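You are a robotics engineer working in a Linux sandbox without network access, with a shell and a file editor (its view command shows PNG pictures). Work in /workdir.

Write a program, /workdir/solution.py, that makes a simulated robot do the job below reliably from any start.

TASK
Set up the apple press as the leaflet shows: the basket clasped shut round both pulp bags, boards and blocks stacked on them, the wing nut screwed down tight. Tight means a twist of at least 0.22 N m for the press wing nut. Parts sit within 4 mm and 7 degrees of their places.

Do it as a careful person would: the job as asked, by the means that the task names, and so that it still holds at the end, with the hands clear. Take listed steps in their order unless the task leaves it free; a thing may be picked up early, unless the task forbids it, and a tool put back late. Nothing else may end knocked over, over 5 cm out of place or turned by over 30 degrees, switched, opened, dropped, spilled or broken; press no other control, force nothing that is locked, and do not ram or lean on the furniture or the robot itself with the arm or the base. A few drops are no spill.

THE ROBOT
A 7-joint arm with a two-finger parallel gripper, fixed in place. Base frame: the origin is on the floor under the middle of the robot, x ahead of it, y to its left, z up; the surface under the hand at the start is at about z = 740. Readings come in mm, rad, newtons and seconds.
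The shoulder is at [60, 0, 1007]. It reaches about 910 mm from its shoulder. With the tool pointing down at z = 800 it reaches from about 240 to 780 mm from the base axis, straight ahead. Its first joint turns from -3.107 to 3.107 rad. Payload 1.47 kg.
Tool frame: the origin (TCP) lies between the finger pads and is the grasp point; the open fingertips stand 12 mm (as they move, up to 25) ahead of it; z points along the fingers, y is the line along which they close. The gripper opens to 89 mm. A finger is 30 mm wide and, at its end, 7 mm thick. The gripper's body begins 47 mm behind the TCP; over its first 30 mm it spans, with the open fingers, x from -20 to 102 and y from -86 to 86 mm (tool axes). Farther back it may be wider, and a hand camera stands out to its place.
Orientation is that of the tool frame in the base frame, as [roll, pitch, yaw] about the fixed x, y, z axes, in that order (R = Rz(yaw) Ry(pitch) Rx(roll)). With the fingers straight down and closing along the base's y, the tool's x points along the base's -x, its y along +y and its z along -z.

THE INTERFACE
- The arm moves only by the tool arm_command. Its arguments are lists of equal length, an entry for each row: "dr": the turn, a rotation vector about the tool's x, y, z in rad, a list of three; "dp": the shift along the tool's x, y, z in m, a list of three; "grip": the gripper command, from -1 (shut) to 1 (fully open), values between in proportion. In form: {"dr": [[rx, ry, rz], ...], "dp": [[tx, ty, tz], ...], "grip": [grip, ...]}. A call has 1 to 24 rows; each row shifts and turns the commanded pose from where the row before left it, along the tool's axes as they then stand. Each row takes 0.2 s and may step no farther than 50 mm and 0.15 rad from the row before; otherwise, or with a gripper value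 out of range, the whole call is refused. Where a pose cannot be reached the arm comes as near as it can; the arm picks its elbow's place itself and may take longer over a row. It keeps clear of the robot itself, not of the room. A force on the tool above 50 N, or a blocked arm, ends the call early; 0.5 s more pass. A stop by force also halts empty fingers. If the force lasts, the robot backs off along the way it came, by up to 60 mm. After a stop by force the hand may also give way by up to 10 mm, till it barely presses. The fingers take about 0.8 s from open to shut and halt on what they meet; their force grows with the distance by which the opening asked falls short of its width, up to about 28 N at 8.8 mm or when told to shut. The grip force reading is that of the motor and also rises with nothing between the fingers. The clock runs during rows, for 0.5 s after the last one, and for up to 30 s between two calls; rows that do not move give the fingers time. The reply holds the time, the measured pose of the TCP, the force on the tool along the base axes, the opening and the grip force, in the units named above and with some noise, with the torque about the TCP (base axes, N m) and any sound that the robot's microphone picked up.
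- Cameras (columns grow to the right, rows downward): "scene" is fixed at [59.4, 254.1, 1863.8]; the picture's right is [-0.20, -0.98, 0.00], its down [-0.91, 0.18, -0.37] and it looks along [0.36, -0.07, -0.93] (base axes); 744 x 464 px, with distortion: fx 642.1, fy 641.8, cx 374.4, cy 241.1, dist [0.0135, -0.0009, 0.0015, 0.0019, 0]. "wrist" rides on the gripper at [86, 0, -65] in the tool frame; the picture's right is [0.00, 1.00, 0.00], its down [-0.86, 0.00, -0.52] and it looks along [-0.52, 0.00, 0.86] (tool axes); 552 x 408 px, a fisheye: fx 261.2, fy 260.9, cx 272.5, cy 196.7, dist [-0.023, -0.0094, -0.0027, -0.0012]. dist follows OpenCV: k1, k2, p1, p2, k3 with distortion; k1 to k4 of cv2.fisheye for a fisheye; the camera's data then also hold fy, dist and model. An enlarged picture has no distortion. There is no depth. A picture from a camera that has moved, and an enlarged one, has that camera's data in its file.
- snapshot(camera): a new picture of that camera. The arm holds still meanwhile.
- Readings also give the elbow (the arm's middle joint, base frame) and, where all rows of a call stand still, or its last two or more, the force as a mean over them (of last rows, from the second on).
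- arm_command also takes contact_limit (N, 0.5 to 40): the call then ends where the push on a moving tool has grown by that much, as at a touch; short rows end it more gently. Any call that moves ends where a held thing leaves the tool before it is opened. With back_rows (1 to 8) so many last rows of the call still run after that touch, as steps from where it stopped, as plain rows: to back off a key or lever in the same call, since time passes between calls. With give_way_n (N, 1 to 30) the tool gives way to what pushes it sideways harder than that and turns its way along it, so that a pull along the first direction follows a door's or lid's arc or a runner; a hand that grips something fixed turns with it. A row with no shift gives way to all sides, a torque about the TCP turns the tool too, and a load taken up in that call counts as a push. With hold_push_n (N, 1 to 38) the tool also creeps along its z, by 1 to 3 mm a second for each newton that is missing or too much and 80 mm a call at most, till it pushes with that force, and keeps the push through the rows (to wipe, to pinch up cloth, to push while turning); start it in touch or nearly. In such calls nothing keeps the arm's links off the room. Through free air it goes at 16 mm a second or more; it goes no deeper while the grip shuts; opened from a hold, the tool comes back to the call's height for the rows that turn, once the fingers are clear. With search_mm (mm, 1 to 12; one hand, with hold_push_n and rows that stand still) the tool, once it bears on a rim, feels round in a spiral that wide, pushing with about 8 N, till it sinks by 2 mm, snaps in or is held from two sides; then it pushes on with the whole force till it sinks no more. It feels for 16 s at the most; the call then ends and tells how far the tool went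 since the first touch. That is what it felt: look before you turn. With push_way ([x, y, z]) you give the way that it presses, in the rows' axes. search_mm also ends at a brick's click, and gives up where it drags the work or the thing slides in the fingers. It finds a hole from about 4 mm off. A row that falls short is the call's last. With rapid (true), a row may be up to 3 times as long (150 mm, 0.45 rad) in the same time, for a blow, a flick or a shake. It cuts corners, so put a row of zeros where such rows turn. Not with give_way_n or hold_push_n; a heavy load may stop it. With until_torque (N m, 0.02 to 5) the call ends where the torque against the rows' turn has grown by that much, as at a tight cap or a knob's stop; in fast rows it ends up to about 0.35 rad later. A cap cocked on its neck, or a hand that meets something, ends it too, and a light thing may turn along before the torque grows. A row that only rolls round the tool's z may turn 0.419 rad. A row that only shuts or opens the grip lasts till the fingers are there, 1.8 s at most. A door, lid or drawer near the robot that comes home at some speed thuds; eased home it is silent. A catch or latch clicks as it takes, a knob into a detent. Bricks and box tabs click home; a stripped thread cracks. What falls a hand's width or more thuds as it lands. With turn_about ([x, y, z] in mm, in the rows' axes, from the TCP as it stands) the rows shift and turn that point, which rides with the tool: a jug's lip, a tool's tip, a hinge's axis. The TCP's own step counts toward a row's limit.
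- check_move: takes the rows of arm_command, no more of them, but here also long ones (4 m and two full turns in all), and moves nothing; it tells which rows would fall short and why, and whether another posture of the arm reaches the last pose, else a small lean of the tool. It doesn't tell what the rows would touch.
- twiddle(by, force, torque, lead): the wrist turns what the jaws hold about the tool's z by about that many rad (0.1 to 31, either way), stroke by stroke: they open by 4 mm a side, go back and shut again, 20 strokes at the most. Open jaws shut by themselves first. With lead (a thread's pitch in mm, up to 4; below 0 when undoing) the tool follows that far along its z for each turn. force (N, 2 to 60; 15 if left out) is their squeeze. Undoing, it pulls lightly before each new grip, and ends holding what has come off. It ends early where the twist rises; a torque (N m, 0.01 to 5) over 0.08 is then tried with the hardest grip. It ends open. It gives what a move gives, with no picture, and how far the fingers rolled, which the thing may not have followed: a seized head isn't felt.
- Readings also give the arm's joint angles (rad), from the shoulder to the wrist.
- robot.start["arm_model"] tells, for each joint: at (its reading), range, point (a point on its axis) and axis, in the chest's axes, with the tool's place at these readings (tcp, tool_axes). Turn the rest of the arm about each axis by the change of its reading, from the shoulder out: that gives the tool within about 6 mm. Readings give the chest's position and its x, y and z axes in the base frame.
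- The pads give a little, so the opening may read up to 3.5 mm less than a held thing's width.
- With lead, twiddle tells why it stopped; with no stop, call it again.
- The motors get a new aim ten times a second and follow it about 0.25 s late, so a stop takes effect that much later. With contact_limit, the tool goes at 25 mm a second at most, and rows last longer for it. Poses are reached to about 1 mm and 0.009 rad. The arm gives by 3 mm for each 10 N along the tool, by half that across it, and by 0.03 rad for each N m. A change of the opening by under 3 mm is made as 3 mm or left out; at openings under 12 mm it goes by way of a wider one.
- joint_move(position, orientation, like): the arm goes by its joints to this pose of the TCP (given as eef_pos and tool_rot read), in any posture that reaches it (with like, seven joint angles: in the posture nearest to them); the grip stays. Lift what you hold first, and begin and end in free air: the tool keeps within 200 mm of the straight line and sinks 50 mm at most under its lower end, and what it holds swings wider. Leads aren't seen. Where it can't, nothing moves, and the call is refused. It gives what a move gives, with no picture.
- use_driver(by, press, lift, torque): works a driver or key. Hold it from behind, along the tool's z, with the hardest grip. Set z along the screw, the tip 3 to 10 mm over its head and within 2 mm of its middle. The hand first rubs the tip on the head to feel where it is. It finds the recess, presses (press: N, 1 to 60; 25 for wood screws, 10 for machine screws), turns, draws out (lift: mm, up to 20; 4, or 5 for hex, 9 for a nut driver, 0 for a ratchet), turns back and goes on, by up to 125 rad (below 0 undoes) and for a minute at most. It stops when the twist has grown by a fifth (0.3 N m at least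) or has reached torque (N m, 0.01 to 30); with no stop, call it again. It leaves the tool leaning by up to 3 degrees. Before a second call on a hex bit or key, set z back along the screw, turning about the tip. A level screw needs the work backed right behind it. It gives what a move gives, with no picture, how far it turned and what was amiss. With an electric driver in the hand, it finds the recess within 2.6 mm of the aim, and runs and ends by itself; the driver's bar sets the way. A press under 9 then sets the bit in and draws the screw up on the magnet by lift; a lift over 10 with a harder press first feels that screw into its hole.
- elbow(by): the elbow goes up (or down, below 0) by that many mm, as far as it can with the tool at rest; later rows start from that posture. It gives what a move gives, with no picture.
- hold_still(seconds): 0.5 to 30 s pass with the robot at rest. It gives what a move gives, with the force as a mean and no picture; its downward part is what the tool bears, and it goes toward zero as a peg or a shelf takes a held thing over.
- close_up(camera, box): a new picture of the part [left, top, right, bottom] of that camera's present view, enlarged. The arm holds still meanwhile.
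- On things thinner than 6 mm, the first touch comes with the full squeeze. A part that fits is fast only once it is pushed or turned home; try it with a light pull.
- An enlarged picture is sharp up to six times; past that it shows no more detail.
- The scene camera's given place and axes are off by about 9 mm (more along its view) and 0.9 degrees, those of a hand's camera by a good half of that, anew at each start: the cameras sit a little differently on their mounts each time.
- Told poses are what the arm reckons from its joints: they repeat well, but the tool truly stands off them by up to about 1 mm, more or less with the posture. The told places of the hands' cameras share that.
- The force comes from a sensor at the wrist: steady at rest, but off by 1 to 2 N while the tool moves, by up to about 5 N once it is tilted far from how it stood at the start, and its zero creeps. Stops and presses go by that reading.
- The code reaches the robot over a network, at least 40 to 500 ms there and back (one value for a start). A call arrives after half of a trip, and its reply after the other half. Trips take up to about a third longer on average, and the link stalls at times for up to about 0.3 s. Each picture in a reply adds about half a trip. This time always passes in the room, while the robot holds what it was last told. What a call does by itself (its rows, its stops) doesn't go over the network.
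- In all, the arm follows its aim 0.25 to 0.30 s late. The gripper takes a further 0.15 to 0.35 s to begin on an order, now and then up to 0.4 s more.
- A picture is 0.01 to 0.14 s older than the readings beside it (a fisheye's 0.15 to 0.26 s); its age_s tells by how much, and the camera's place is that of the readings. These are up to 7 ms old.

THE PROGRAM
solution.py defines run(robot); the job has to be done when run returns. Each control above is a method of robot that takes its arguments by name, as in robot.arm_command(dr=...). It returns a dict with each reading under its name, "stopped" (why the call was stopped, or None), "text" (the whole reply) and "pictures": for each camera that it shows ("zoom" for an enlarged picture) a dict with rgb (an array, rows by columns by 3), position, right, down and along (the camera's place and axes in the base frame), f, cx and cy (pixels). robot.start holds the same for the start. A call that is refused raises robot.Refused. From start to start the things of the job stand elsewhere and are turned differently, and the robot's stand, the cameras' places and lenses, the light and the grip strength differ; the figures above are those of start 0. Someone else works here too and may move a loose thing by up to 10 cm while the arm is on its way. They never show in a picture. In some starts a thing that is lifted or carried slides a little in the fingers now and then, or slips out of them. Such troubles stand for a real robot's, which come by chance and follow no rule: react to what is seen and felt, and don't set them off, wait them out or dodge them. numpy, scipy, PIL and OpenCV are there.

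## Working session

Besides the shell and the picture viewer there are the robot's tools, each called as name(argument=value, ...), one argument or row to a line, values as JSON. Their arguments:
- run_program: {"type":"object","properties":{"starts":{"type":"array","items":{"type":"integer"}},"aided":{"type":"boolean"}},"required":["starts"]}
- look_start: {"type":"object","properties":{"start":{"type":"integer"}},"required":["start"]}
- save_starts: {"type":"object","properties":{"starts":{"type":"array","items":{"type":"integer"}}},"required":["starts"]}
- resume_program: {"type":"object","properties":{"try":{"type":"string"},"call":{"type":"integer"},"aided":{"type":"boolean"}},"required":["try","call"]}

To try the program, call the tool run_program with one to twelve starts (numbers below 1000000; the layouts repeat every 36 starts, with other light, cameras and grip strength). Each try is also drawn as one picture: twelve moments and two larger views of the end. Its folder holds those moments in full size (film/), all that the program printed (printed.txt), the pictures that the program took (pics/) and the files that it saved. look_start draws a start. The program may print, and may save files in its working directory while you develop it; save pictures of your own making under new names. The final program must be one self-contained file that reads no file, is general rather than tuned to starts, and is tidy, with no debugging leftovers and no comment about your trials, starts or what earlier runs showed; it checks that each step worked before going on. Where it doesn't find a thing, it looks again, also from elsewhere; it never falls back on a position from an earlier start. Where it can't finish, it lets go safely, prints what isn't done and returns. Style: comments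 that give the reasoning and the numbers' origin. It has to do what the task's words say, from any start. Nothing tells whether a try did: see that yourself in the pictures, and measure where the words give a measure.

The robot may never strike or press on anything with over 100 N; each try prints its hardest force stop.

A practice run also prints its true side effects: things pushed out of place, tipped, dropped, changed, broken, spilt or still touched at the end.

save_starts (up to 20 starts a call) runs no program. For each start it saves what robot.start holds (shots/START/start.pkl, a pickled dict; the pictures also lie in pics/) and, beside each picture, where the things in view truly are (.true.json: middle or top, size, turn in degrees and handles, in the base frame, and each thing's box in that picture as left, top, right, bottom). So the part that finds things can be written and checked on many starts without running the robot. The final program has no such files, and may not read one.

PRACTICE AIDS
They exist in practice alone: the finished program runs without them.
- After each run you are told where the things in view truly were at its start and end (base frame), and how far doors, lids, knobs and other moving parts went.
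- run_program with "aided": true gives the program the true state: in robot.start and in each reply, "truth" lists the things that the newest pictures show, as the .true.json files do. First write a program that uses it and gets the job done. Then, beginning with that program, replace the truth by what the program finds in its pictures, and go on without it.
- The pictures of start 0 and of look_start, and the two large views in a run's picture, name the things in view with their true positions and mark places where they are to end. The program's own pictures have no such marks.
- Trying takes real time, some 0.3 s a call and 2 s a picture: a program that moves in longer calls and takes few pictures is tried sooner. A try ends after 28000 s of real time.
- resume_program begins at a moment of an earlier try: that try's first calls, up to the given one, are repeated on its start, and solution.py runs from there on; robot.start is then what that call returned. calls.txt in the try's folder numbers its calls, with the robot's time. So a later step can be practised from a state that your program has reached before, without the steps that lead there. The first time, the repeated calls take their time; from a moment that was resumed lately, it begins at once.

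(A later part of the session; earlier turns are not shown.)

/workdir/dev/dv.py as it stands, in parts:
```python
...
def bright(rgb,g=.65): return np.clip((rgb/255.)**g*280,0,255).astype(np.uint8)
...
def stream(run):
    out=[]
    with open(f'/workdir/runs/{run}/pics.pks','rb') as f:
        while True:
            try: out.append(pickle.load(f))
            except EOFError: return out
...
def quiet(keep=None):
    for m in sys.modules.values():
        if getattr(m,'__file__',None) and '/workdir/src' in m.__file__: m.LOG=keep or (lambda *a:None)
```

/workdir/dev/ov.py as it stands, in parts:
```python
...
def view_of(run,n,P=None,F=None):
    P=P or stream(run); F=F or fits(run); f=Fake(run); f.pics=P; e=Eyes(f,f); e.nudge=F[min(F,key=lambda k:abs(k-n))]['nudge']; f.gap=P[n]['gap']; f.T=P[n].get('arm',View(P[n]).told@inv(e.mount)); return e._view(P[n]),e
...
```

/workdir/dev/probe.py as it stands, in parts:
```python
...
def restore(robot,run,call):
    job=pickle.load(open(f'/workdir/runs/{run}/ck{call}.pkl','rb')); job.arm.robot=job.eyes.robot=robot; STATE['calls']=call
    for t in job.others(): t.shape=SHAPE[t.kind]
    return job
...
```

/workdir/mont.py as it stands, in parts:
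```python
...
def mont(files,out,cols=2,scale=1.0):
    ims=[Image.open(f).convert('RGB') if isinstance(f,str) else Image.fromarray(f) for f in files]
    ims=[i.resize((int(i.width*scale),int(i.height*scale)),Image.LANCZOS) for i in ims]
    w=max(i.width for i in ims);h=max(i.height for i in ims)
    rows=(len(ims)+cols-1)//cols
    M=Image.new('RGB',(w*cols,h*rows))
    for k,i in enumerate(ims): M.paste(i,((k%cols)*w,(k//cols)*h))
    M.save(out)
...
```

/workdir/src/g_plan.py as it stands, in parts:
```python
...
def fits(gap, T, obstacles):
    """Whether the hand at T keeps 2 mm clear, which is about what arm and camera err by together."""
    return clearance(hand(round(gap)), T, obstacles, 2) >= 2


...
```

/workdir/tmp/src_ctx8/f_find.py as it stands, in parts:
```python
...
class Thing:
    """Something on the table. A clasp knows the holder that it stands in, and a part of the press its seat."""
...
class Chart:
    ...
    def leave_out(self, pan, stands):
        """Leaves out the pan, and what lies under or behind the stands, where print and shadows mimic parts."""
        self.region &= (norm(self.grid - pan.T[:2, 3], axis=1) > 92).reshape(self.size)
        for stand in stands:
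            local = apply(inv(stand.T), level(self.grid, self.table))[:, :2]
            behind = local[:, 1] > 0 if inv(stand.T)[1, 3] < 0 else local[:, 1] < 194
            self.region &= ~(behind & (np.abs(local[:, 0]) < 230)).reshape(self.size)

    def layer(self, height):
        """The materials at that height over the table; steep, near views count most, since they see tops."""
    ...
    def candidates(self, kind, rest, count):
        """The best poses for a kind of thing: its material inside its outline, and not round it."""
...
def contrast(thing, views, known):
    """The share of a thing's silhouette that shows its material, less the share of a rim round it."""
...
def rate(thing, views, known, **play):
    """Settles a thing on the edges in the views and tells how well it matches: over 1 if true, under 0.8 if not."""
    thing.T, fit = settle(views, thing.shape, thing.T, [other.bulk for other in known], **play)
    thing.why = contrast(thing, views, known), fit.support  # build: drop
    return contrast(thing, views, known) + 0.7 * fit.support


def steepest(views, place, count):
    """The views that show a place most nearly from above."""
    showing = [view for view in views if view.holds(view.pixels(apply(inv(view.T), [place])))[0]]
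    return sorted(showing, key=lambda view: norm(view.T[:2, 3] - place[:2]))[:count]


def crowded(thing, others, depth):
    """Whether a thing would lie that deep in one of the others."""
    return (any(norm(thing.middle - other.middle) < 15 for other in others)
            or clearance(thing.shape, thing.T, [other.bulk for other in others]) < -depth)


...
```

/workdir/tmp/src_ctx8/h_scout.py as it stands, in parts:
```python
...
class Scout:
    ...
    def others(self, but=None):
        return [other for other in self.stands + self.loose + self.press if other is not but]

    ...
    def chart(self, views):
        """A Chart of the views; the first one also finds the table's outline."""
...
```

```bash
cd /workdir; n=$(grep -n "^LOST plate" runs/037_start20/log.txt | tail -1 | cut -d: -f1); sed -n "$((n-4)),\$p" runs/037_start20/log.txt | cut -c1-130; grep "found\|passed" runs/037_start23/log.txt | cut -c1-100; python - <<'EOF'
import sys; sys.path[:0]=['/workdir/dev','/workdir/src']
from dv import *
for r in ('037_start20','037_start23','037_start3'):
    P=stream(r); print(r,len(P) if not isinstance(P,dict) else max(P))
EOF
```

```text
    #135 err plate [ 1.1 -0.3 -0.7] y51.4 lean 0.0/0
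    929.0 [222.5 367.9 800.3] F [ 0.1 -0.1  0.1] T [ 3. -4.  1.] gap 42.0 q3,7 [1.  1.3]  
sight plate [226.2 367.2 747.3] [ 4.2 -1.5  0. ] -0.13 0.09
    #136 err plate [-67.8  32.2  -0.7] y50.2 lean 0.0/0
LOST plate Lost(<f_find.Thing object at 0x7f0995009650>)
    931.2 [223.  367.6 831.2] F [-0.4 -0.1 -0.1] T [ 4. -8.  1.] gap 42.0 q3,7 [1.1 1.1]  
    933.2 [223.  367.7 831.2] F [-0.4 -0.1 -0.1] T [ 3. -6.  1.] gap 88.8 q3,7 [1.1 1.1]  
    937.8 [ 326.5  362.2 1030.4] F [0.  0.1 0. ] T [-1. -4.  1.] gap 88.8 q3,7 [0.9 0.9]  
    942.5 [ 267.   456.8 1031. ] F [-0.1 -0.1  0. ] T [ 5. -3.  1.] gap 88.8 q3,7 [1.  0.1]  
    947.0 [ 156.4  436.2 1031.1] F [-0.1 -0.1 -0.2] T [ 3. -1.  1.] gap 88.8 q3,7 [ 1.  -1.1]  
  press [398.1 451.1 738.9] [ 1.3  0.3 -0.5 -0. ] 0.42 n912
checkpoint 415
    955.4 [  85.1  347.2 1099.8] F [-0.4 -0.1  0.1] T [ 0. -8. -3.] gap 88.8 q3,7 [ 0.6 -0.7]  
    960.8 [ 244.6  474.1 1100.5] F [-0.6  0.2 -0.2] T [  5. -10.  -6.] gap 88.8 q3,7 [ 0.8 -0.7]  
    966.1 [ 277.6  272.8 1099.9] F [-0.7 -0.2 -0.2] T [ 5. -6.  0.] gap 88.8 q3,7 [ 0.4 -0.5]  
    971.5 [ 480.9  288.  1100. ] F [-0.5  0.1 -0.3] T [  5. -12.  -3.] gap 88.8 q3,7 [ 0.7 -0.5]  
    976.9 [ 394.6  103.6 1099.2] F [-0.6 -0.2 -0.3] T [ 5. -7.  1.] gap 88.8 q3,7 [ 0.4 -0.4]  
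    982.1 [ 571.6    1.9 1099. ] F [-0.3 -0.3 -0.3] T [  6. -11.   4.] gap 88.8 q3,7 [ 0.5 -0.4]  
    987.8 [ 396.4 -102.6 1098.2] F [-0.4 -0.4 -0.1] T [ 8. -7.  5.] gap 88.8 q3,7 [ 0. -0.]  
    993.1 [ 483.4 -284.9 1099.2] F [-0.1 -0.5 -0.1] T [ 5. -6.  6.] gap 88.8 q3,7 [-0.  0.]  
    1001.2 [ 333.9 -184.1 1100.2] F [-0.5 -0.2  0.1] T [ 9. -3.  2.] gap 88.8 q3,7 [-0.1  0.1]  
  found pan [548.9 -14.8 866.4] 1 lean 0 [74.2 35.1] 0.99
  found pan [458.3 -12.6 866.4] 92 lean 0 [75.7 46.3] 1.08
  found board [366.7 464.6 746. ] -84 lean 0 [97.1 77.2] 1.51
  found board [307.3 226.3 746. ] 123 lean 0 [96.9 76.6] 1.51
  found block [ 584.9 -165.7  749. ] -168 lean 0 [87.9 65.1] 1.34
  found block [ 645.8 -313.7  749. ] -90 lean 0 [84.8 67. ] 1.32
  found bag [558.3 193.7 784.8] -83 lean 0 [90.9 57.1] 1.31
  found block [ 332.5 -250.1  749. ] -145 lean 0 [83.9 62.9] 1.28
  found bag [467.2 513.5 784.8] 164 lean 0 [80.5 64.2] 1.25
  found holder [ 574.1 -376.3  751.5] 78 lean 0 [80.3 62. ] 1.24
  found basket [434.2 216.8 786.5] -87 lean 0 [89.4 42.2] 1.19
  found block [ 562.7 -528.9  749. ] -145 lean 0 [71.2 64.4] 1.16
  found nut [ 397.6 -394.5  751.5] 73 lean 0 [71.4 54. ] 1.09
  found basket [572.7 376.8 786.5] 138 lean 0 [76.2 42.4] 1.06
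  passed holder [ 577.7 -359.3  751.5] 78 lean 0 [62.1 42.3] 0.92
  passed block [ 251.  -198.2  749. ] -90 lean 0 [58.5 36.6] 0.84
  found block [324.7 130.8 749. ] -93 lean 0 [92.8 81.4] 1.5
  passed block [ 476.3 -243.8  749. ] 61 lean 0 [88.1 55.9] 1.27
  passed block [418.5 110.8 749. ] -37 lean 0 [72.5 48.3] 1.06
  passed block [415.8 219.7 749. ] -20 lean 0 [67.3 14.2] 0.77
  found block [ 471.2 -167.3  749. ] 124 lean 0 [80.1  0. ] 0.8
  found block [ 476.4 -244.   749. ] -120 lean 0 [89.3 57.9] 1.3
LOST pan Blocked('the hand found no free way')
LOST pan Blocked('the hand found no free way')
LOST pan Blocked('the hand found no free way')
LOST pan Blocked('the hand found no free way')
LOST pan Blocked('the hand found no free way')
    1253.0 [ -26.4  597.9 1025.5] F [-1.9  0.8 -1.1] T [-10. -11.  -2.] gap 88.7 q3,7 [-2.8 -0.1] st
LOST pan Blocked('the hand found no free way')
    1258.2 [ -23.7  612.9 1019.6] F [-2.   1.1 -4.1] T [ -8. -21.  -2.] gap 88.7 q3,7 [-2.8  0.1] st
LOST pan Blocked('the hand found no free way')
LOST pan Blocked('the hand found no free way')
LOST pan Blocked('the hand found no free way')
LOST pan Blocked('the hand found no free way')
LOST pan Blocked('the hand found no free way')
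LOST pan Blocked('the hand found no free way')
037_start20 149
037_start23 162
037_start3 169
```

```bash
cd /workdir/dev; cat > t31.py <<'EOF'
"""t31.py RUN CK "views" kind : re-run gather offline"""
from dv import *
import i_job,probe,ov,glob,re
from i_job import *
quiet(print)
run=sys.argv[1]; P=stream(run); F=ov.fits(run); ns=eval(sys.argv[3]); kind=sys.argv[4]
job=probe.restore(None,run,int(sys.argv[2]))
views=[ov.view_of(run,n,P,F)[0] for n in ns]
if len(sys.argv)>5: job.loose=[t for t in job.loose if t.kind!=kind]
print([t.kind for t in job.loose],[ (n,v.fisheye is not None) for n,v in zip(ns,views)])
ch=job.chart(views); ch.leave_out(job.pan,job.stands)
for T in ch.candidates(kind,np.eye(4),6):
    th=Thing(kind,T); vs=steepest(ch.views,th.middle,3); print(th.middle,len(vs),crowded(th,job.others(),8),round(contrast(th,vs,job.others()),2),round(rate(th,vs,job.others()),2),th.why,th.middle)
L=ch.layer(5); im=np.dstack([L[...,WOOD],L[...,IRON]+.25*ch.region,L[...,BLACK]+.25*ch.region]).clip(0,1)
im=cv2.resize((im[::-1,::-1]*255).astype(np.uint8),None,fx=.9,fy=.9)
mont([im]+[bright(v.rgb,.8) for v in views[:3]],'/workdir/tmp/a.png',2)
EOF
OMP_NUM_THREADS=1 python t31.py 037_start20 415 "[137,138,139]" plate
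```

```text
['holder', 'nut'] [(137, True), (138, True), (139, True)]
[294.8 334.3 747.3] 3 False 0.84 1.23 (np.float64(0.8300467230389997), np.float64(0.5685220569897108)) [294.2 335.7 747.3]
```

View /workdir/tmp/a.png

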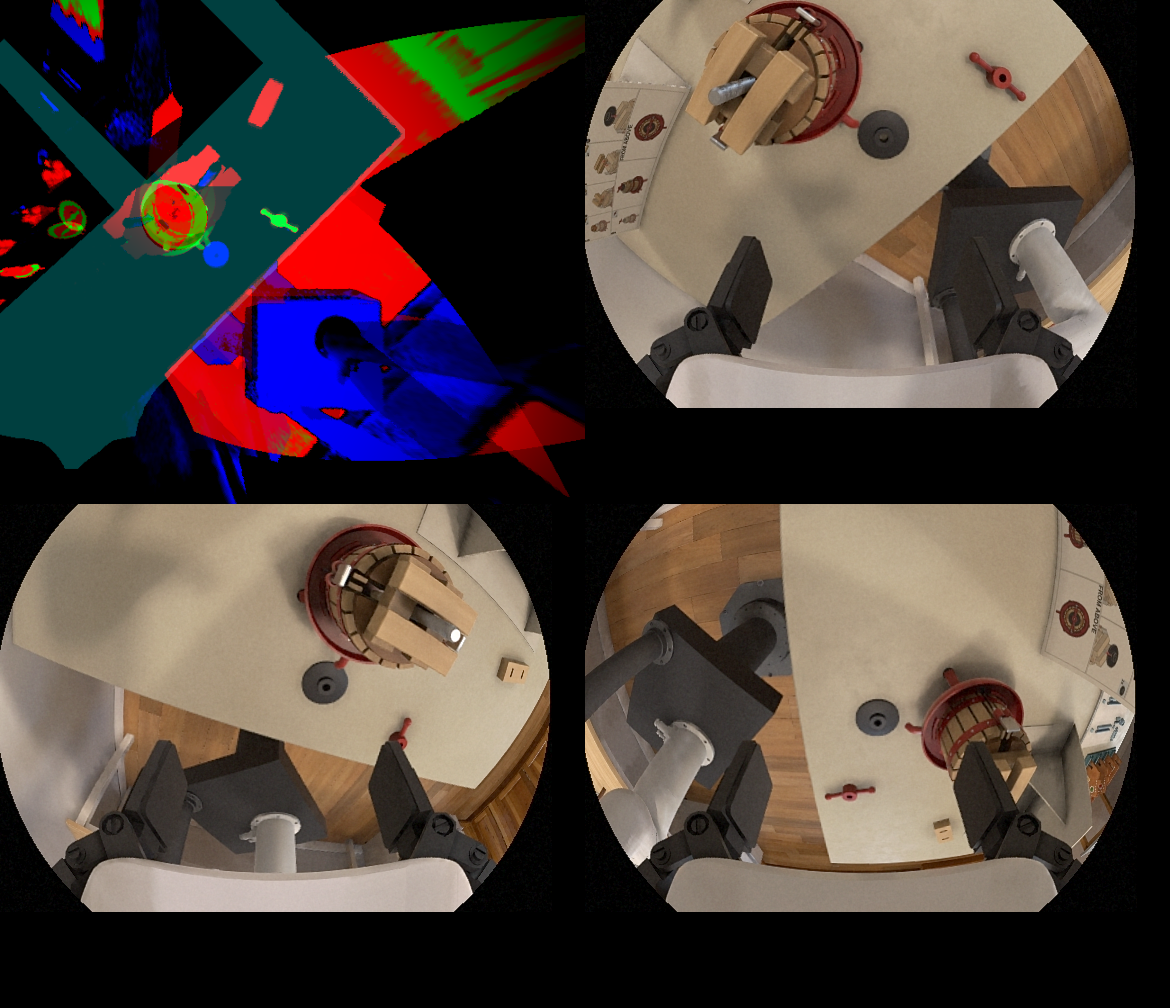

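```bash
cd /workdir; cat src/b_parts.py; sed -n '/^class Shape/,$p' src/a_geometry.py
```

```text
from a_geometry import *  # build: drop


# ---------------------------------------------------------------- the press and the hand (mm, measured)
# Each part's frame lies in its underside. Basket halves, bags and boards have it on the axis of their
# arc, which bulges toward +y. The pan has it on the table under the spindle, x along the black keys.

FLOOR, SPINDLE_TOP, EYE_X = 42.0, 215.0, 72.0
HEIGHT = dict(basket=94.0, clasp=50.0, bag=88.0, board=14.0, block=20.0, plate=16.0, nut=24.0)


def sector(inner, outer, first, last, low, high):
    return prism(np.r_[arc(outer, first, last, 2), arc(inner, first, last, 1)], low, high)


def half_moon(r, chord):
    first = np.degrees(np.arcsin(chord / r))
    return arc(r, first, 180 - first, 24)


def ball(r, at):
    rings = [level(arc(r * np.cos(a), n=16)[1:], r * np.sin(a)) for a in rad(np.linspace(-80, 80, 9))]
    return np.concatenate(rings)[:, [2, 0, 1]] + at


def make_pan():
    spindle = np.r_[disc(6.1, FLOOR, 212.7, 24), level(arc(4.5, n=24)[1:], SPINDLE_TOP)]
    keys = [(key, DARK) for key in mirrored(box(50, 74.1, -1.8, 1.8, FLOOR, 42.6), 0)]
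    bowl = np.r_[level(arc(88.6, n=96)[1:], 37.8), level(arc(91.1, n=96)[1:], 56.4)]
    ribs = [level(np.r_[arc(71.5, a - 18, a + 18, 8), arc(67, a + 18, a - 18, 8), arc(71.5, a - 18, n=0)], 46.6)
            for a in range(30, 360, 60)]
    return Shape([(spindle, PLAIN), *keys], [level(arc(88, n=96), 56.4), *ribs], [(bowl, RED)])


def make_basket():
    staves = [sector(55, 62, middle - 8.85, middle + 8.85, 0, 94) for middle in 90 + 20.4 * np.arange(-3.5, 4)]
    ends = mirrored(box(49.3, 62.8, 2, 6.6, 0, 94), 0)
    eyes = mirrored(disc(6.25, 68.5, 82, 20, (EYE_X, 6.4)), 0)
    mouths = mirrored(level(arc(4.4, n=20, at=(EYE_X, 6.4)), 82), 0)
    shape = Shape([(wood, WARM) for wood in staves + ends] + [(eye, RED) for eye in eyes], mouths, step=2.0)
    # The staves' outer edges run too close to the hoops to be told from them.
    shape.drawn &= (norm(shape.points[:, :2], axis=1) < 61.2) | (shape.points[:, 1] < 5) | (np.abs(shape.points[:, 0]) > 64)
    return shape


def make_clasp():
    """Two prongs under a head that is 5 mm thick, though its rounded edges show as if it were 3."""
    prongs = mirrored(np.r_[disc(2.2, 1.6, 25, 12, (0, 7)), disc(1, -0.4, 0, 12, (0, 7))], 1)
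    return Shape([(steel, PLAIN) for steel in [box(-1.5, 1.5, -10, 10, 25, 49.5), *prongs]], step=1.0)


def make_bag():
    """A half cylinder rounded by 6 mm at its corners and 4 mm at its ends, so that only its outline shows."""
    rings = []
    for bend in rad([0, 30, 60, 90]):
        inset, short = 4 * (1 - np.cos(bend)), 4 * (1 - np.sin(bend))
        outline = np.r_[arc(51.8 - inset, 20, 160, 18), arc(6 - inset, 185, 270, 3, (-43, 15.5)),
                        arc(6 - inset, -90, -5, 3, (43, 15.5))]
        rings.append(prism(outline, 2 + short, 88.5 - short))
    return Shape([(np.concatenate(rings), WARM)])


def make_nut():
    arms = mirrored(disc(4.5, 15, 44, 16)[:, [2, 0, 1]] + (0, 0, 14), 0)
    knobs = mirrored(ball(7.6, (48.2, 0, 14.5)), 0)
    return Shape([(iron, RED) for iron in [disc(15.8, 0, 24, 40), *arms, *knobs]],
                 [level(arc(6.2, n=32), 24)], step=1.5)


def upright(yz, x0, x1):
    return prism(np.array(yz, float), x0, x1)[:, [2, 0, 1]]


def make_stand(pad=0.0):
    """A leaflet's stand: a board that leans back by 30 degrees over a foot plate, on two gussets."""
    board = upright([(-pad / 2, 2), (151 - pad, 264 + pad / 2), (154 + pad, 262.5 + pad / 2), (3.5 + pad, 2)],
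                    -210 - pad, 210 + pad)
    gussets = mirrored(upright([(3.5, 2), (183, 2), (123 + pad, 210)], 126 - pad / 2, 128 + pad / 2), 0)
    return Shape([(card, PLAIN) for card in [board, box(-210, 210, 0, 193, 0, 2), *gussets]], step=6)


SHAPE = dict(
    pan=make_pan(), basket=make_basket(), clasp=make_clasp(), bag=make_bag(), nut=make_nut(), stand=make_stand(),
    # Boards and blocks have rounded edges, so that their outlines lie 1 mm under their tops.
    board=Shape([(prism(half_moon(53.2, 7.7), 0, 13), BROWN)]),
    block=Shape([(box(-42, 42, -12, 12, 0, 19), WARM)]),
    plate=Shape([(disc(37, 0, 5, 64), DARK), (disc(13.8, 5, 16, 32), DARK)], [level(arc(6.6, n=24), 16)], step=1.5),
    holder=Shape([(box(-50, 50, -22, 22, 0, 24), WARM)]),
)
# What things block. For the pan it is the bowl on its legs, the spindle, and the spout, which may be on
# either side. The stands are measured from afar, and their tops only to 10 mm.
BULK = SHAPE | dict(
    pan=Shape([(disc(91, 0, 57), RED), (box(-8, 8, -122, 122, 0, 50), RED), (disc(6.1, 57, SPINDLE_TOP, 12), PLAIN)]),
    stand=make_stand(pad=12))


def fingertip(gap):
    """How far the fingertips stand ahead of the TCP: they swing on 55 mm links as the jaws close."""
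    return np.sqrt(55.0 ** 2 - (gap / 2 - 9) ** 2) - 29.9


def blade(half, r, end, near, far):
    """A layer of a finger with rounded corners, in a frame at the fingertip on the pad's face."""
    outline = np.r_[arc(r, 0, 90, 3, (half - r, end - r)), arc(r, 90, 180, 3, (r - half, end - r)),
                    [[-half, -38.2], [half, -38.2]]]
    return prism(outline, near, far)[:, [0, 2, 1]]


FINGER = [blade(15, 4.3, -1.15, 0, 2), blade(15.1, 3.6, 0.2, 2, 6.9), box(-6.9, 6.9, 6.9, 13.9, -45, -11)]


def jaws(gap):
    """Corners of the fingers' layers, and of rough blocks for their links and the palm, in the tool frame."""
    tip = np.array([0, gap / 2, fingertip(gap)])
    links = np.r_[box(-13, 13, 4, 15, -48, -30) + tip, box(-13, 13, 8, 26, -50, -45),
                  box(-7, 7, 30, 48.5, -76, -68) + tip]
    return ([side for layer in FINGER for side in mirrored(layer + tip, 1)],
            [*mirrored(links, 1), box(-22, 25, -50, 50, -125, -47)])


@functools.cache
def hand(gap):
    """The whole hand with camera and wrist, at an opening in whole mm."""
    fingers, palm = jaws(gap)
    behind = [box(20, 105, -16, 16, -95, -47), box(-56, -30, -25, 25, -118, -78), disc(50, -290, -125, 12)]
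    return Shape([(layer, DARK) for layer in fingers], fillers=palm + behind, step=3.0)
class Shape:
    """A thing as convex solids, with points along their edges for matching and for clearances.

    solids are (corners, tone) pairs; shells are alike but hide nothing; wires are extra lines such as
    the mouth of a hole; fillers hide and collide but are too rough to match against a picture.
    """

    def __init__(self, solids, wires=(), shells=(), fillers=(), step=2.5):
        self.faces, lines = [], []
        bodies = [*solids, *[(corners, None) for corners in fillers], *shells]
        for k, (corners, tone) in enumerate(bodies):
            hull = ConvexHull(corners)
            if k < len(solids) + len(fillers):
                self.faces.append(np.unique(hull.equations.round(5), axis=0))
            for f, (triangle, beside) in enumerate(zip(hull.simplices, hull.neighbors)):
                for j in range(3):
                    n1, n2 = hull.equations[f, :3], hull.equations[beside[j], :3]
                    if beside[j] > f and n1 @ n2 < 0.99999:
                        lines.append([*corners[triangle[j - 1]], *corners[triangle[j - 2]], *n1, *n2,
                                      *(PLAIN if tone is None else tone), k, tone is not None])
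        for wire in wires:
            lines += [[*a, *b, *np.zeros(9), -1, True] for a, b in zip(wire[:-1], wire[1:])]
        lines = np.array(lines)
        run = lines[:, 3:6] - lines[:, :3]
        length = norm(run, axis=1)
        count = np.maximum(1, np.round(length / step)).astype(int)
        line = np.repeat(np.arange(len(lines)), count)
        share = np.concatenate([(np.arange(n) + 0.5) / n for n in count])
        self.points = lines[line, :3] + run[line] * share[:, None]
        self.along = (run / length[:, None])[line]
        self.weight = (length / count / step)[line]
        self.side1, self.side2, self.tone = lines[line, 6:9], lines[line, 9:12], lines[line, 12:15]
        self.owner, self.drawn = lines[line, 15].astype(int), lines[line, 16] > 0
        self.crease = (self.side1 * self.side2).sum(1) < 0.75
        self.solids = [corners for corners, _ in bodies]
        self.corners = np.concatenate(self.solids)
        self.middle = (self.corners.min(0) + self.corners.max(0)) / 2
        self.radius = norm(self.corners - self.middle, axis=1).max()
        self.low = np.array([corners.min(0) for corners, _ in bodies[:len(self.faces)]])
        self.high = np.array([corners.max(0) for corners, _ in bodies[:len(self.faces)]])
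        # One point per 4 mm cell is enough for clearances.
        outline = np.r_[self.corners, self.points]
        self.probes = outline[np.unique(np.round(outline / 4), axis=0, return_index=True)[1]]

    def skin(self):
        """Points all over the solids' faces, about 8 mm apart."""
        points = []
        for corners in self.solids:
            for a, b, c in corners[ConvexHull(corners).simplices]:
                n = int(max(norm(b - a), norm(c - a), norm(c - b)) / 8) + 1
                i, j = np.tril_indices(n + 1)
                points.append(a + np.outer(i - j, b - a) / n + np.outer(j, c - a) / n)
        points = np.concatenate(points)
        return points[np.unique(np.round(points / (7, 7, 4)), axis=0, return_index=True)[1]]

    def hides(self, eye, points, owner=None):
        """Which of the points lie behind one of the solids, seen from eye (all in the shape's frame)."""
        ray = points - eye
        short_of = 1 - 0.4 / norm(ray, axis=1)
        hidden = np.zeros(len(points), bool)
        for k, faces in enumerate(self.faces):
            rate = ray @ faces[:, :3].T
            meet = -(faces[:, :3] @ eye + faces[:, 3] + 0.05) / np.where(np.abs(rate) < 1e-9, 1e-9, rate)
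            enter, leave = np.where(rate < 0, meet, 0).max(1), np.where(rate >= 0, meet, 1).min(1)
            hit = enter < np.minimum(leave, short_of)
            hidden |= hit if owner is None else hit & (owner != k)
        return hidden

    def visible(self, eye):
        """The edge points seen from eye, and which of them lie on an outline."""
        towards = eye - self.points
        front1, front2 = (towards * self.side1).sum(1) > 0, (towards * self.side2).sum(1) > 0
        outline = front1 != front2
        seen = np.flatnonzero(self.drawn & (outline | (self.crease & front1) | (self.owner < 0)))
        seen = seen[~self.hides(eye, self.points[seen], self.owner[seen])]
        return seen, outline[seen]

    def distance(self, points, limit):
        """The least distance of the points from the solids, up to limit; below 0 inside."""
        reach = max(limit, 0)
        for axis in (2, 0, 1):
            points = points[(points[:, axis] > self.low[:, axis].min() - reach)
                            & (points[:, axis] < self.high[:, axis].max() + reach)]
        if len(points):
            close = ((points.max(0) > self.low - reach) & (points.min(0) < self.high + reach)).all(1)
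            for k in np.flatnonzero(close):
                near = points[((points > self.low[k] - reach) & (points < self.high[k] + reach)).all(1)]
                if len(near):
                    limit = min(limit, (near @ self.faces[k][:, :3].T + self.faces[k][:, 3]).max(1).min())
        return limit


def clearance(shape, T, others, limit=15.0):
    """The gap between a shape at T and the nearest of others, a list of (shape, pose), up to limit."""
    for other, U in others:
        relative = inv(U) @ T
        if norm(apply(relative, shape.middle) - other.middle) < shape.radius + other.radius + limit:
            limit = other.distance(apply(relative, shape.probes), limit)
            limit = shape.distance(apply(inv(relative), other.probes), limit)
    return limit


np.set_printoptions(suppress=True, linewidth=220, precision=1)  # build: drop
KNOWN = {'stopped','time','eef_pos','tool_rot','ft_force','ft_torque','finger_gap','grip_force','joint angles','elbow','chest position','chest axes','text','pictures','truth','mean force',"joints allow a turn about the tool's z of", 'arm_model'}  # build: drop
def LOG(*a): print(*a, file=open("log.txt", "a"))  # build: drop
STATE = dict(n=-1, truth=None)  # build: drop
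def KEEP(p, gap): import pickle; pickle.dump({**p, 'gap': gap, 'truth': STATE['truth']}, open("pics.pks", "ab")); STATE['n'] += 1; return STATE['n']  # build: drop
def TRUE(job, thing, view): import probe; probe.compare(job, thing, view)  # build: drop
def HOOK(name, *a): import probe; getattr(probe, "on_" + name, lambda *a: 0)(*a)  # build: drop
```

```bash
cd /workdir; for r in 2 20 22; do echo; echo "start $r"; grep -A9 "nudge bag" runs/037_start$r/log.txt | grep -v "press\|^--" | cut -c1-125 | sed -n '1,18p'; done
```

```text
start 2
  nudge bag [0.  5.2 0.1] [89.5 33.2] 0
    437.5 [ 559.1  -66.6 1024.5] F [-0.7  0.9  0.4] T [-18. -10.  -5.] gap 0.0 q3,7 [-0.5 -1.9]  
    440.3 [590.5 -17.8 927.9] F [-1.3  1.2  0.8] T [-24. -21. -15.] gap 0.0 q3,7 [-0.5 -2.2]  
    444.4 [590.3 -18.1 898.7] F [-2.   1.1  1.6] T [-20. -18. -14.] gap 0.0 q3,7 [-0.5 -2.2] stopped in row 17: the force on 
    447.7 [590.7 -17.7 898.7] F [-2.2 -3.   7.3] T [-31. -16. -12.] gap 0.0 q3,7 [-0.5 -2.2]  
    449.3 [590.  -13.2 924.6] F [-1.3  1.3  0.8] T [-23. -18. -13.] gap 0.0 q3,7 [-0.5 -2.2]  
    452.5 [ 559.9  -66.9 1025.3] F [-1.1  0.8  0.7] T [-14. -16.  -7.] gap 0.0 q3,7 [-0.5 -1.9]  
  seated [-3.2 -1.9  0.9  1.4  0.7 -0.1] 0.55 n401
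    #56 err bag [-1.   1.5  1.1] y-0.0 lean 1.6/0 pan [-0.1  0.3  0.3] y0.1 lean 0.0/0
  nudge bag [0.  3.7 0.1] [90.  33.4] 0
    456.6 [ 559.9  -66.9 1025.3] F [-0.9  0.9  0.4] T [-16. -15.  -6.] gap 0.0 q3,7 [-0.5 -1.9]  
    459.4 [589.7 -16.5 927.7] F [-1.2  1.   0.6] T [-22. -18. -12.] gap 0.0 q3,7 [-0.5 -2.2]  
    463.5 [589.6 -16.9 898.8] F [-1.6  1.3  1.2] T [-21. -18. -13.] gap 0.0 q3,7 [-0.5 -2.2] stopped in row 17: the force on 
    466.4 [590.2 -16.5 898.9] F [-3.2 -1.8  7.9] T [-30. -15. -12.] gap 0.0 q3,7 [-0.5 -2.2]  
    468.1 [589.5 -13.2 924.8] F [-1.8  1.4  0.7] T [-23. -24. -18.] gap 0.0 q3,7 [-0.5 -2.2]  
    471.3 [ 560.2  -68.  1024.8] F [-1.1  0.7  0.6] T [-12. -12.  -7.] gap 0.0 q3,7 [-0.5 -1.9]  
  seated [-3.1 -2.2  0.7  1.   0.7 -0.2] 0.54 n398
    #58 err bag [-1.   1.2  1.1] y-0.2 lean 1.2/0 pan [-0.2  0.3  0.4] y0.1 lean 0.0/0

start 20
  nudge bag [ 3.5 -3.2  0. ] [77.5 30.9] 0
    411.0 [ 349.9  497.1 1025.5] F [-0.2 -0.1 -0.6] T [ 1. -4.  0.] gap 0.0 q3,7 [0.8 2.1]  
    416.6 [366.8 438.8 958.8] F [-0.1  0.3 -0.3] T [ 0. -1. -2.] gap 0.0 q3,7 [ 0.8 -0.9]  
    417.8 [366.7 438.7 927.8] F [ 0.1  0.3 -0.9] T [ 4. -4. -2.] gap 0.0 q3,7 [ 0.8 -0.9]  
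    421.9 [366.9 438.5 898. ] F [-0.3 -0.1  0.1] T [ 0. -2. -2.] gap 0.0 q3,7 [ 0.8 -0.9] stopped in row 18: the force on the
    424.9 [367.2 438.6 897.9] F [-6.2  0.8  7.8] T [ 3. 14. -3.] gap 0.0 q3,7 [ 0.8 -0.9]  
    426.5 [370.1 436.  924.4] F [-0.1  0.  -0.4] T [ 4. -1. -1.] gap 0.0 q3,7 [ 0.8 -0.9]  
    429.4 [ 384.1  384.8 1025.1] F [-0.3 -0.2 -0.2] T [ 1. -2. -1.] gap 0.0 q3,7 [ 0.7 -0.7]  
  seated [ 0.3  3.9 -2.4  1.6 -0.1  2.1] 0.64 n348
  nudge bag [ 3.1 -2.8 -0.1] [-42.4  31. ] 0
    433.6 [ 384.1  384.8 1025.1] F [-0.1  0.1 -0.4] T [ 0. -3. -2.] gap 0.0 q3,7 [ 0.7 -0.7]  
    439.3 [365.3 438.7 923.8] F [ 0.3 -0.3 -0.3] T [3. 2. 0.] gap 0.0 q3,7 [0.7 2.3]  
    440.3 [365.2 438.9 924.3] F [ 0.1 -0.3 -0.3] T [ 3. -1.  1.] gap 0.0 q3,7 [0.7 2.3]  
    444.0 [365.8 439.3 898.6] F [-0.4 -0.5  0.2] T [-1. -2.  1.] gap 0.0 q3,7 [0.7 2.3] stopped in row 16: the force on the t
    447.0 [365.9 439.2 898.5] F [-3.7  0.1  6.8] T [ 1. 10.  1.] gap 0.0 q3,7 [0.7 2.3]  
    448.6 [368.6 436.6 925.1] F [-0.2 -0.4 -0.4] T [ 4. -4.  2.] gap 0.0 q3,7 [0.7 2.3]  
    452.1 [ 348.2  497.5 1024.4] F [-0.1 -0.4  0.1] T [ 5. -2.  1.] gap 0.0 q3,7 [0.8 2.1]  
  seated [ 0.6  3.8 -0.9  0.2 -0.7  2.5] 0.62 n387

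start 22
  nudge bag [ 3.4 -3.5  0. ] [-45.4  40.4] 0
    476.7 [ 383.4  477.5 1024.3] F [-0.1 -0.8 -0.7] T [12. -2.  3.] gap 0.0 q3,7 [0.7 2.1]  
    480.2 [437.7 466.5 927.4] F [-0.1 -1.  -2.2] T [  1. -13.   9.] gap 0.0 q3,7 [0.5 2.2]  
    484.2 [438.2 467.2 898.9] F [-0.2 -1.3 -1.3] T [ -1. -17.  11.] gap 0.0 q3,7 [0.5 2.3] stopped in row 16: the force on th
    487.3 [438.7 467.3 899. ] F [-3.5  0.3  4.7] T [ 0. -8.  7.] gap 0.0 q3,7 [0.5 2.3]  
    489.1 [441.9 464.  925. ] F [-0.1 -1.  -2. ] T [ -2. -15.   8.] gap 0.0 q3,7 [0.5 2.2]  
    492.9 [ 384.2  478.7 1026.3] F [-0.3 -0.9 -0.5] T [ 8. -5.  4.] gap 0.0 q3,7 [0.7 2.1]  
  seated [-4.2 -0.7  0.8 -1.  -0.4 -0.4] 0.68 n366
    #59 err bag [ 0.4 -0.7  1.8] y-0.3 lean 1.1/0 pan [0.8 0.2 1. ] y0.1 lean 0.0/0
  nudge bag [ 3.  -3.   0.1] [-45.3  33. ] 0
    496.5 [ 384.2  478.7 1026.2] F [-0.2 -0.7 -0.8] T [ 8. -3.  2.] gap 0.0 q3,7 [0.7 2.1]  
    499.4 [440.4 464.9 928.7] F [-0.2 -0.8 -1.9] T [  1. -13.   6.] gap 0.0 q3,7 [0.6 2.2]  
    503.6 [439.3 465.1 899.5] F [ 0.  -1.1 -1. ] T [  5. -10.   6.] gap 0.0 q3,7 [0.6 2.2] stopped in row 17: the force on th
    506.7 [439.9 465.3 899.6] F [-3.3  0.3  4.6] T [ 6. -3.  4.] gap 0.0 q3,7 [0.6 2.2]  
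    508.5 [442.3 462.5 925.6] F [-0.3 -0.9 -1.6] T [  2. -13.   6.] gap 0.0 q3,7 [0.6 2.2]  
    511.8 [ 384.9  478.4 1025.9] F [-0.5 -0.7 -0.6] T [ 9. -6.  2.] gap 0.0 q3,7 [0.7 2.1]  
  seated [-3.6 -1.   0.3 -1.3 -0.5 -0.7] 0.65 n380
    #61 err bag [-0.2 -0.8  1.4] y-0.6 lean 1.4/0 pan [0.6 0.4 1.1] y0.1 lean 0.0/0
```

```bash
cd /workdir; n=$(grep -n "^SLIP clasp" runs/037_start21/log.txt | head -1 | cut -d: -f1); sed -n "$n,\$p" runs/037_start21/log.txt | grep -v "^  press" | cut -c1-135 | awk '/^    [0-9]/{ if (++k>26 && k<44) print; next} {print}' | sed -n 1,50p
```

```text
SLIP clasp [800.4 124.5 798.5]
LOST clasp Lost(<f_find.Thing object at 0x7f969075ebd0>)
  passed clasp [338.8 431.5 741.2] 158 lean 90 [49.3 23.5] 0.66
checkpoint 150
  found holder [786.3 145.9 751.4] -51 lean 0 [89.7 61.3] 1.33
checkpoint 167
== clasp cost 0.8 drop 0 [-51.  22.] [-42.5  22. ] [-9.4  0.  63.3]
sight holder [785.  143.7 751.4] [-1.3 -2.1  0. ] 0.92 0.79
    #61 err holder [ 1.  -1.3 -0.6] y0.2 lean 0.0/0
sight holder [783.9 144.4 751.4] [-1.1  0.7  0. ] 0.95 0.90
    #62 err holder [-0.1 -0.6 -0.6] y0.2 lean 0.0/0
LOST clasp Lost(<f_find.Thing object at 0x7f968d8dced0>)
    525.4 [ 736.2  143.7 1033.4] F [-0.5 -0.3 -0.4] T [ 7. -7. -3.] gap 88.9 q3,7 [ 2.5 -1.5]  
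checkpoint 185
== clasp cost 2.1 drop 0 [-50.8  22. ] [-42.5  22. ] [-9.4  0.  63.3]
    529.9 [ 736.2  143.7 1033.4] F [-0.4 -0.3 -0.4] T [ 6. -5. -3.] gap 34.1 q3,7 [ 2.5 -1.5]  
    535.7 [ 749.9  144.9 1000.1] F [ 0.1 -0.5  0.5] T [8. 3. 0.] gap 34.3 q3,7 [1.9 0.9]  
    536.8 [ 749.8  144.7 1000.1] F [ 0.2 -0.5  0.3] T [ 8.  5. -1.] gap 34.3 q3,7 [1.9 0.9]  
sight holder [785.1 143.7 751.4] [ 0.4 -1.1  0. ] 0.92 0.81
    #66 err holder [ 1.1 -1.3 -0.6] y0.2 lean 0.0/0
    540.8 [792.8 132.3 836.6] F [ 0.4 -0.6  0.6] T [9. 6. 0.] gap 34.1 q3,7 [2.  0.9]  
sight holder [784.2 144.3 751.4] [-0.9  0.6  0. ] 0.92 0.80
    #67 err holder [ 0.2 -0.7 -0.6] y0.2 lean 0.0/0
    542.5 [791.5 132.7 836.8] F [ 0.2 -0.4  0.5] T [ 7.  4. -1.] gap 34.3 q3,7 [2.  0.9]  
    545.1 [791.5 133.  806.1] F [ 0.3 -0.5  0.6] T [9. 5. 0.] gap 34.1 q3,7 [2.  0.9]  
    547.0 [791.6 133.  806.4] F [ 0.3 -0.5  0.7] T [9. 4. 0.] gap 20.0 q3,7 [2.  0.9]  
    548.8 [791.5 132.4 836.9] F [ 0.2 -0.5  0. ] T [ 7.  4. -1.] gap 20.0 q3,7 [2.  0.9]  
    554.4 [614.5 339.2 854.8] F [ 0.3 -0.7  0.1] T [9. 6. 0.] gap 20.0 q3,7 [1.9 1.1]  
    560.9 [379.  414.4 945.5] F [ 0.  -0.7  0.5] T [ 7.  6. -2.] gap 20.0 q3,7 [1.9 1.5]  
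    561.8 [379.  414.5 945.5] F [ 0.2 -0.4  0.1] T [ 5.  6. -2.] gap 20.0 q3,7 [1.9 1.5]  
  held [  2.7  -0.1   0.7   0.1 -15.7  -0.1] 0.63 n514
    #69 err clasp [-4.   3.1 -0.3] y0.6 lean 15.7/6 pan [ 0.8 -0.4 -0.5] y-0.3 lean 0.0/0
    565.1 [402.7 393.1 932.9] F [ 0.3 -0.4  1.1] T [ 4.  4. -2.] gap 20.0 q3,7 [2.  1.7]  
  held [ 4.  -0.2 -5.7  0.1 -5.   0. ] 0.75 n406
    #70 err clasp [-4.   4.3  4.4] y0.7 lean 5.0/9 pan [ 1.  -0.5 -1.2] y-0.3 lean 0.0/0
    567.8 [401.4 393.4 923.4] F [-0.4  0.9  0.5] T [15. 10.  1.] gap 20.0 q3,7 [2.1 1.8]  
  held [ 1.6  0.  -1.2 -0.1  0.3  0.2] 0.72 n389
    #71 err clasp [-2.4  2.8  6.4] y-0.3 lean 0.2/9 pan [ 0.9 -0.7 -1.4] y-0.2 lean 0.0/0
    570.1 [401.2 393.1 921.3] F [-0.2  0.1  0.4] T [10. 10. -1.] gap 20.0 q3,7 [2.1 1.8]  
    571.8 [401.5 393.5 919.5] F [-0.1 -0.5  1.5] T [11.  8.  1.] gap 20.0 q3,7 [2.1 1.8] stopped in row 5: the force on the tool change
  lowered [ 0.2 -0.4 34.3] drop 0.0 True
    573.2 [401.3 393.7 920.4] F [ 0.3 -0.4  0.4] T [9. 8. 0.] gap 20.0 q3,7 [2.1 1.8]  
  held [ 0.7  0.  -0.8 -0.  -0.   0.1] 0.72 n388
    #72 err clasp [-2.7  3.   7.3] y-0.4 lean 0.3/8 pan [ 0.6 -0.8 -1.4] y-0.2 lean 0.0/0
  lowered [-0.6 -0.4 35.4] drop 0.0 True
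  held [ 0.4 -0.  -0.4 -0.   0.   0. ] 0.72 n383
    #73 err clasp [-2.8  2.9  8. ] y-0.1 lean 0.4/9 pan [ 0.8 -0.6 -1.3] y-0.1 lean 0.0/0
  lowered [ 0.4  0.4 35.6] drop 0.0 True
  held [ 0.3  0.  -0.4 -0.  -0.   0.1] 0.72 n388
    #74 err clasp [-2.7  2.6  8.5] y-0.1 lean 0.3/8 pan [ 0.7 -0.8 -1.4] y-0.1 lean 0.0/0
```

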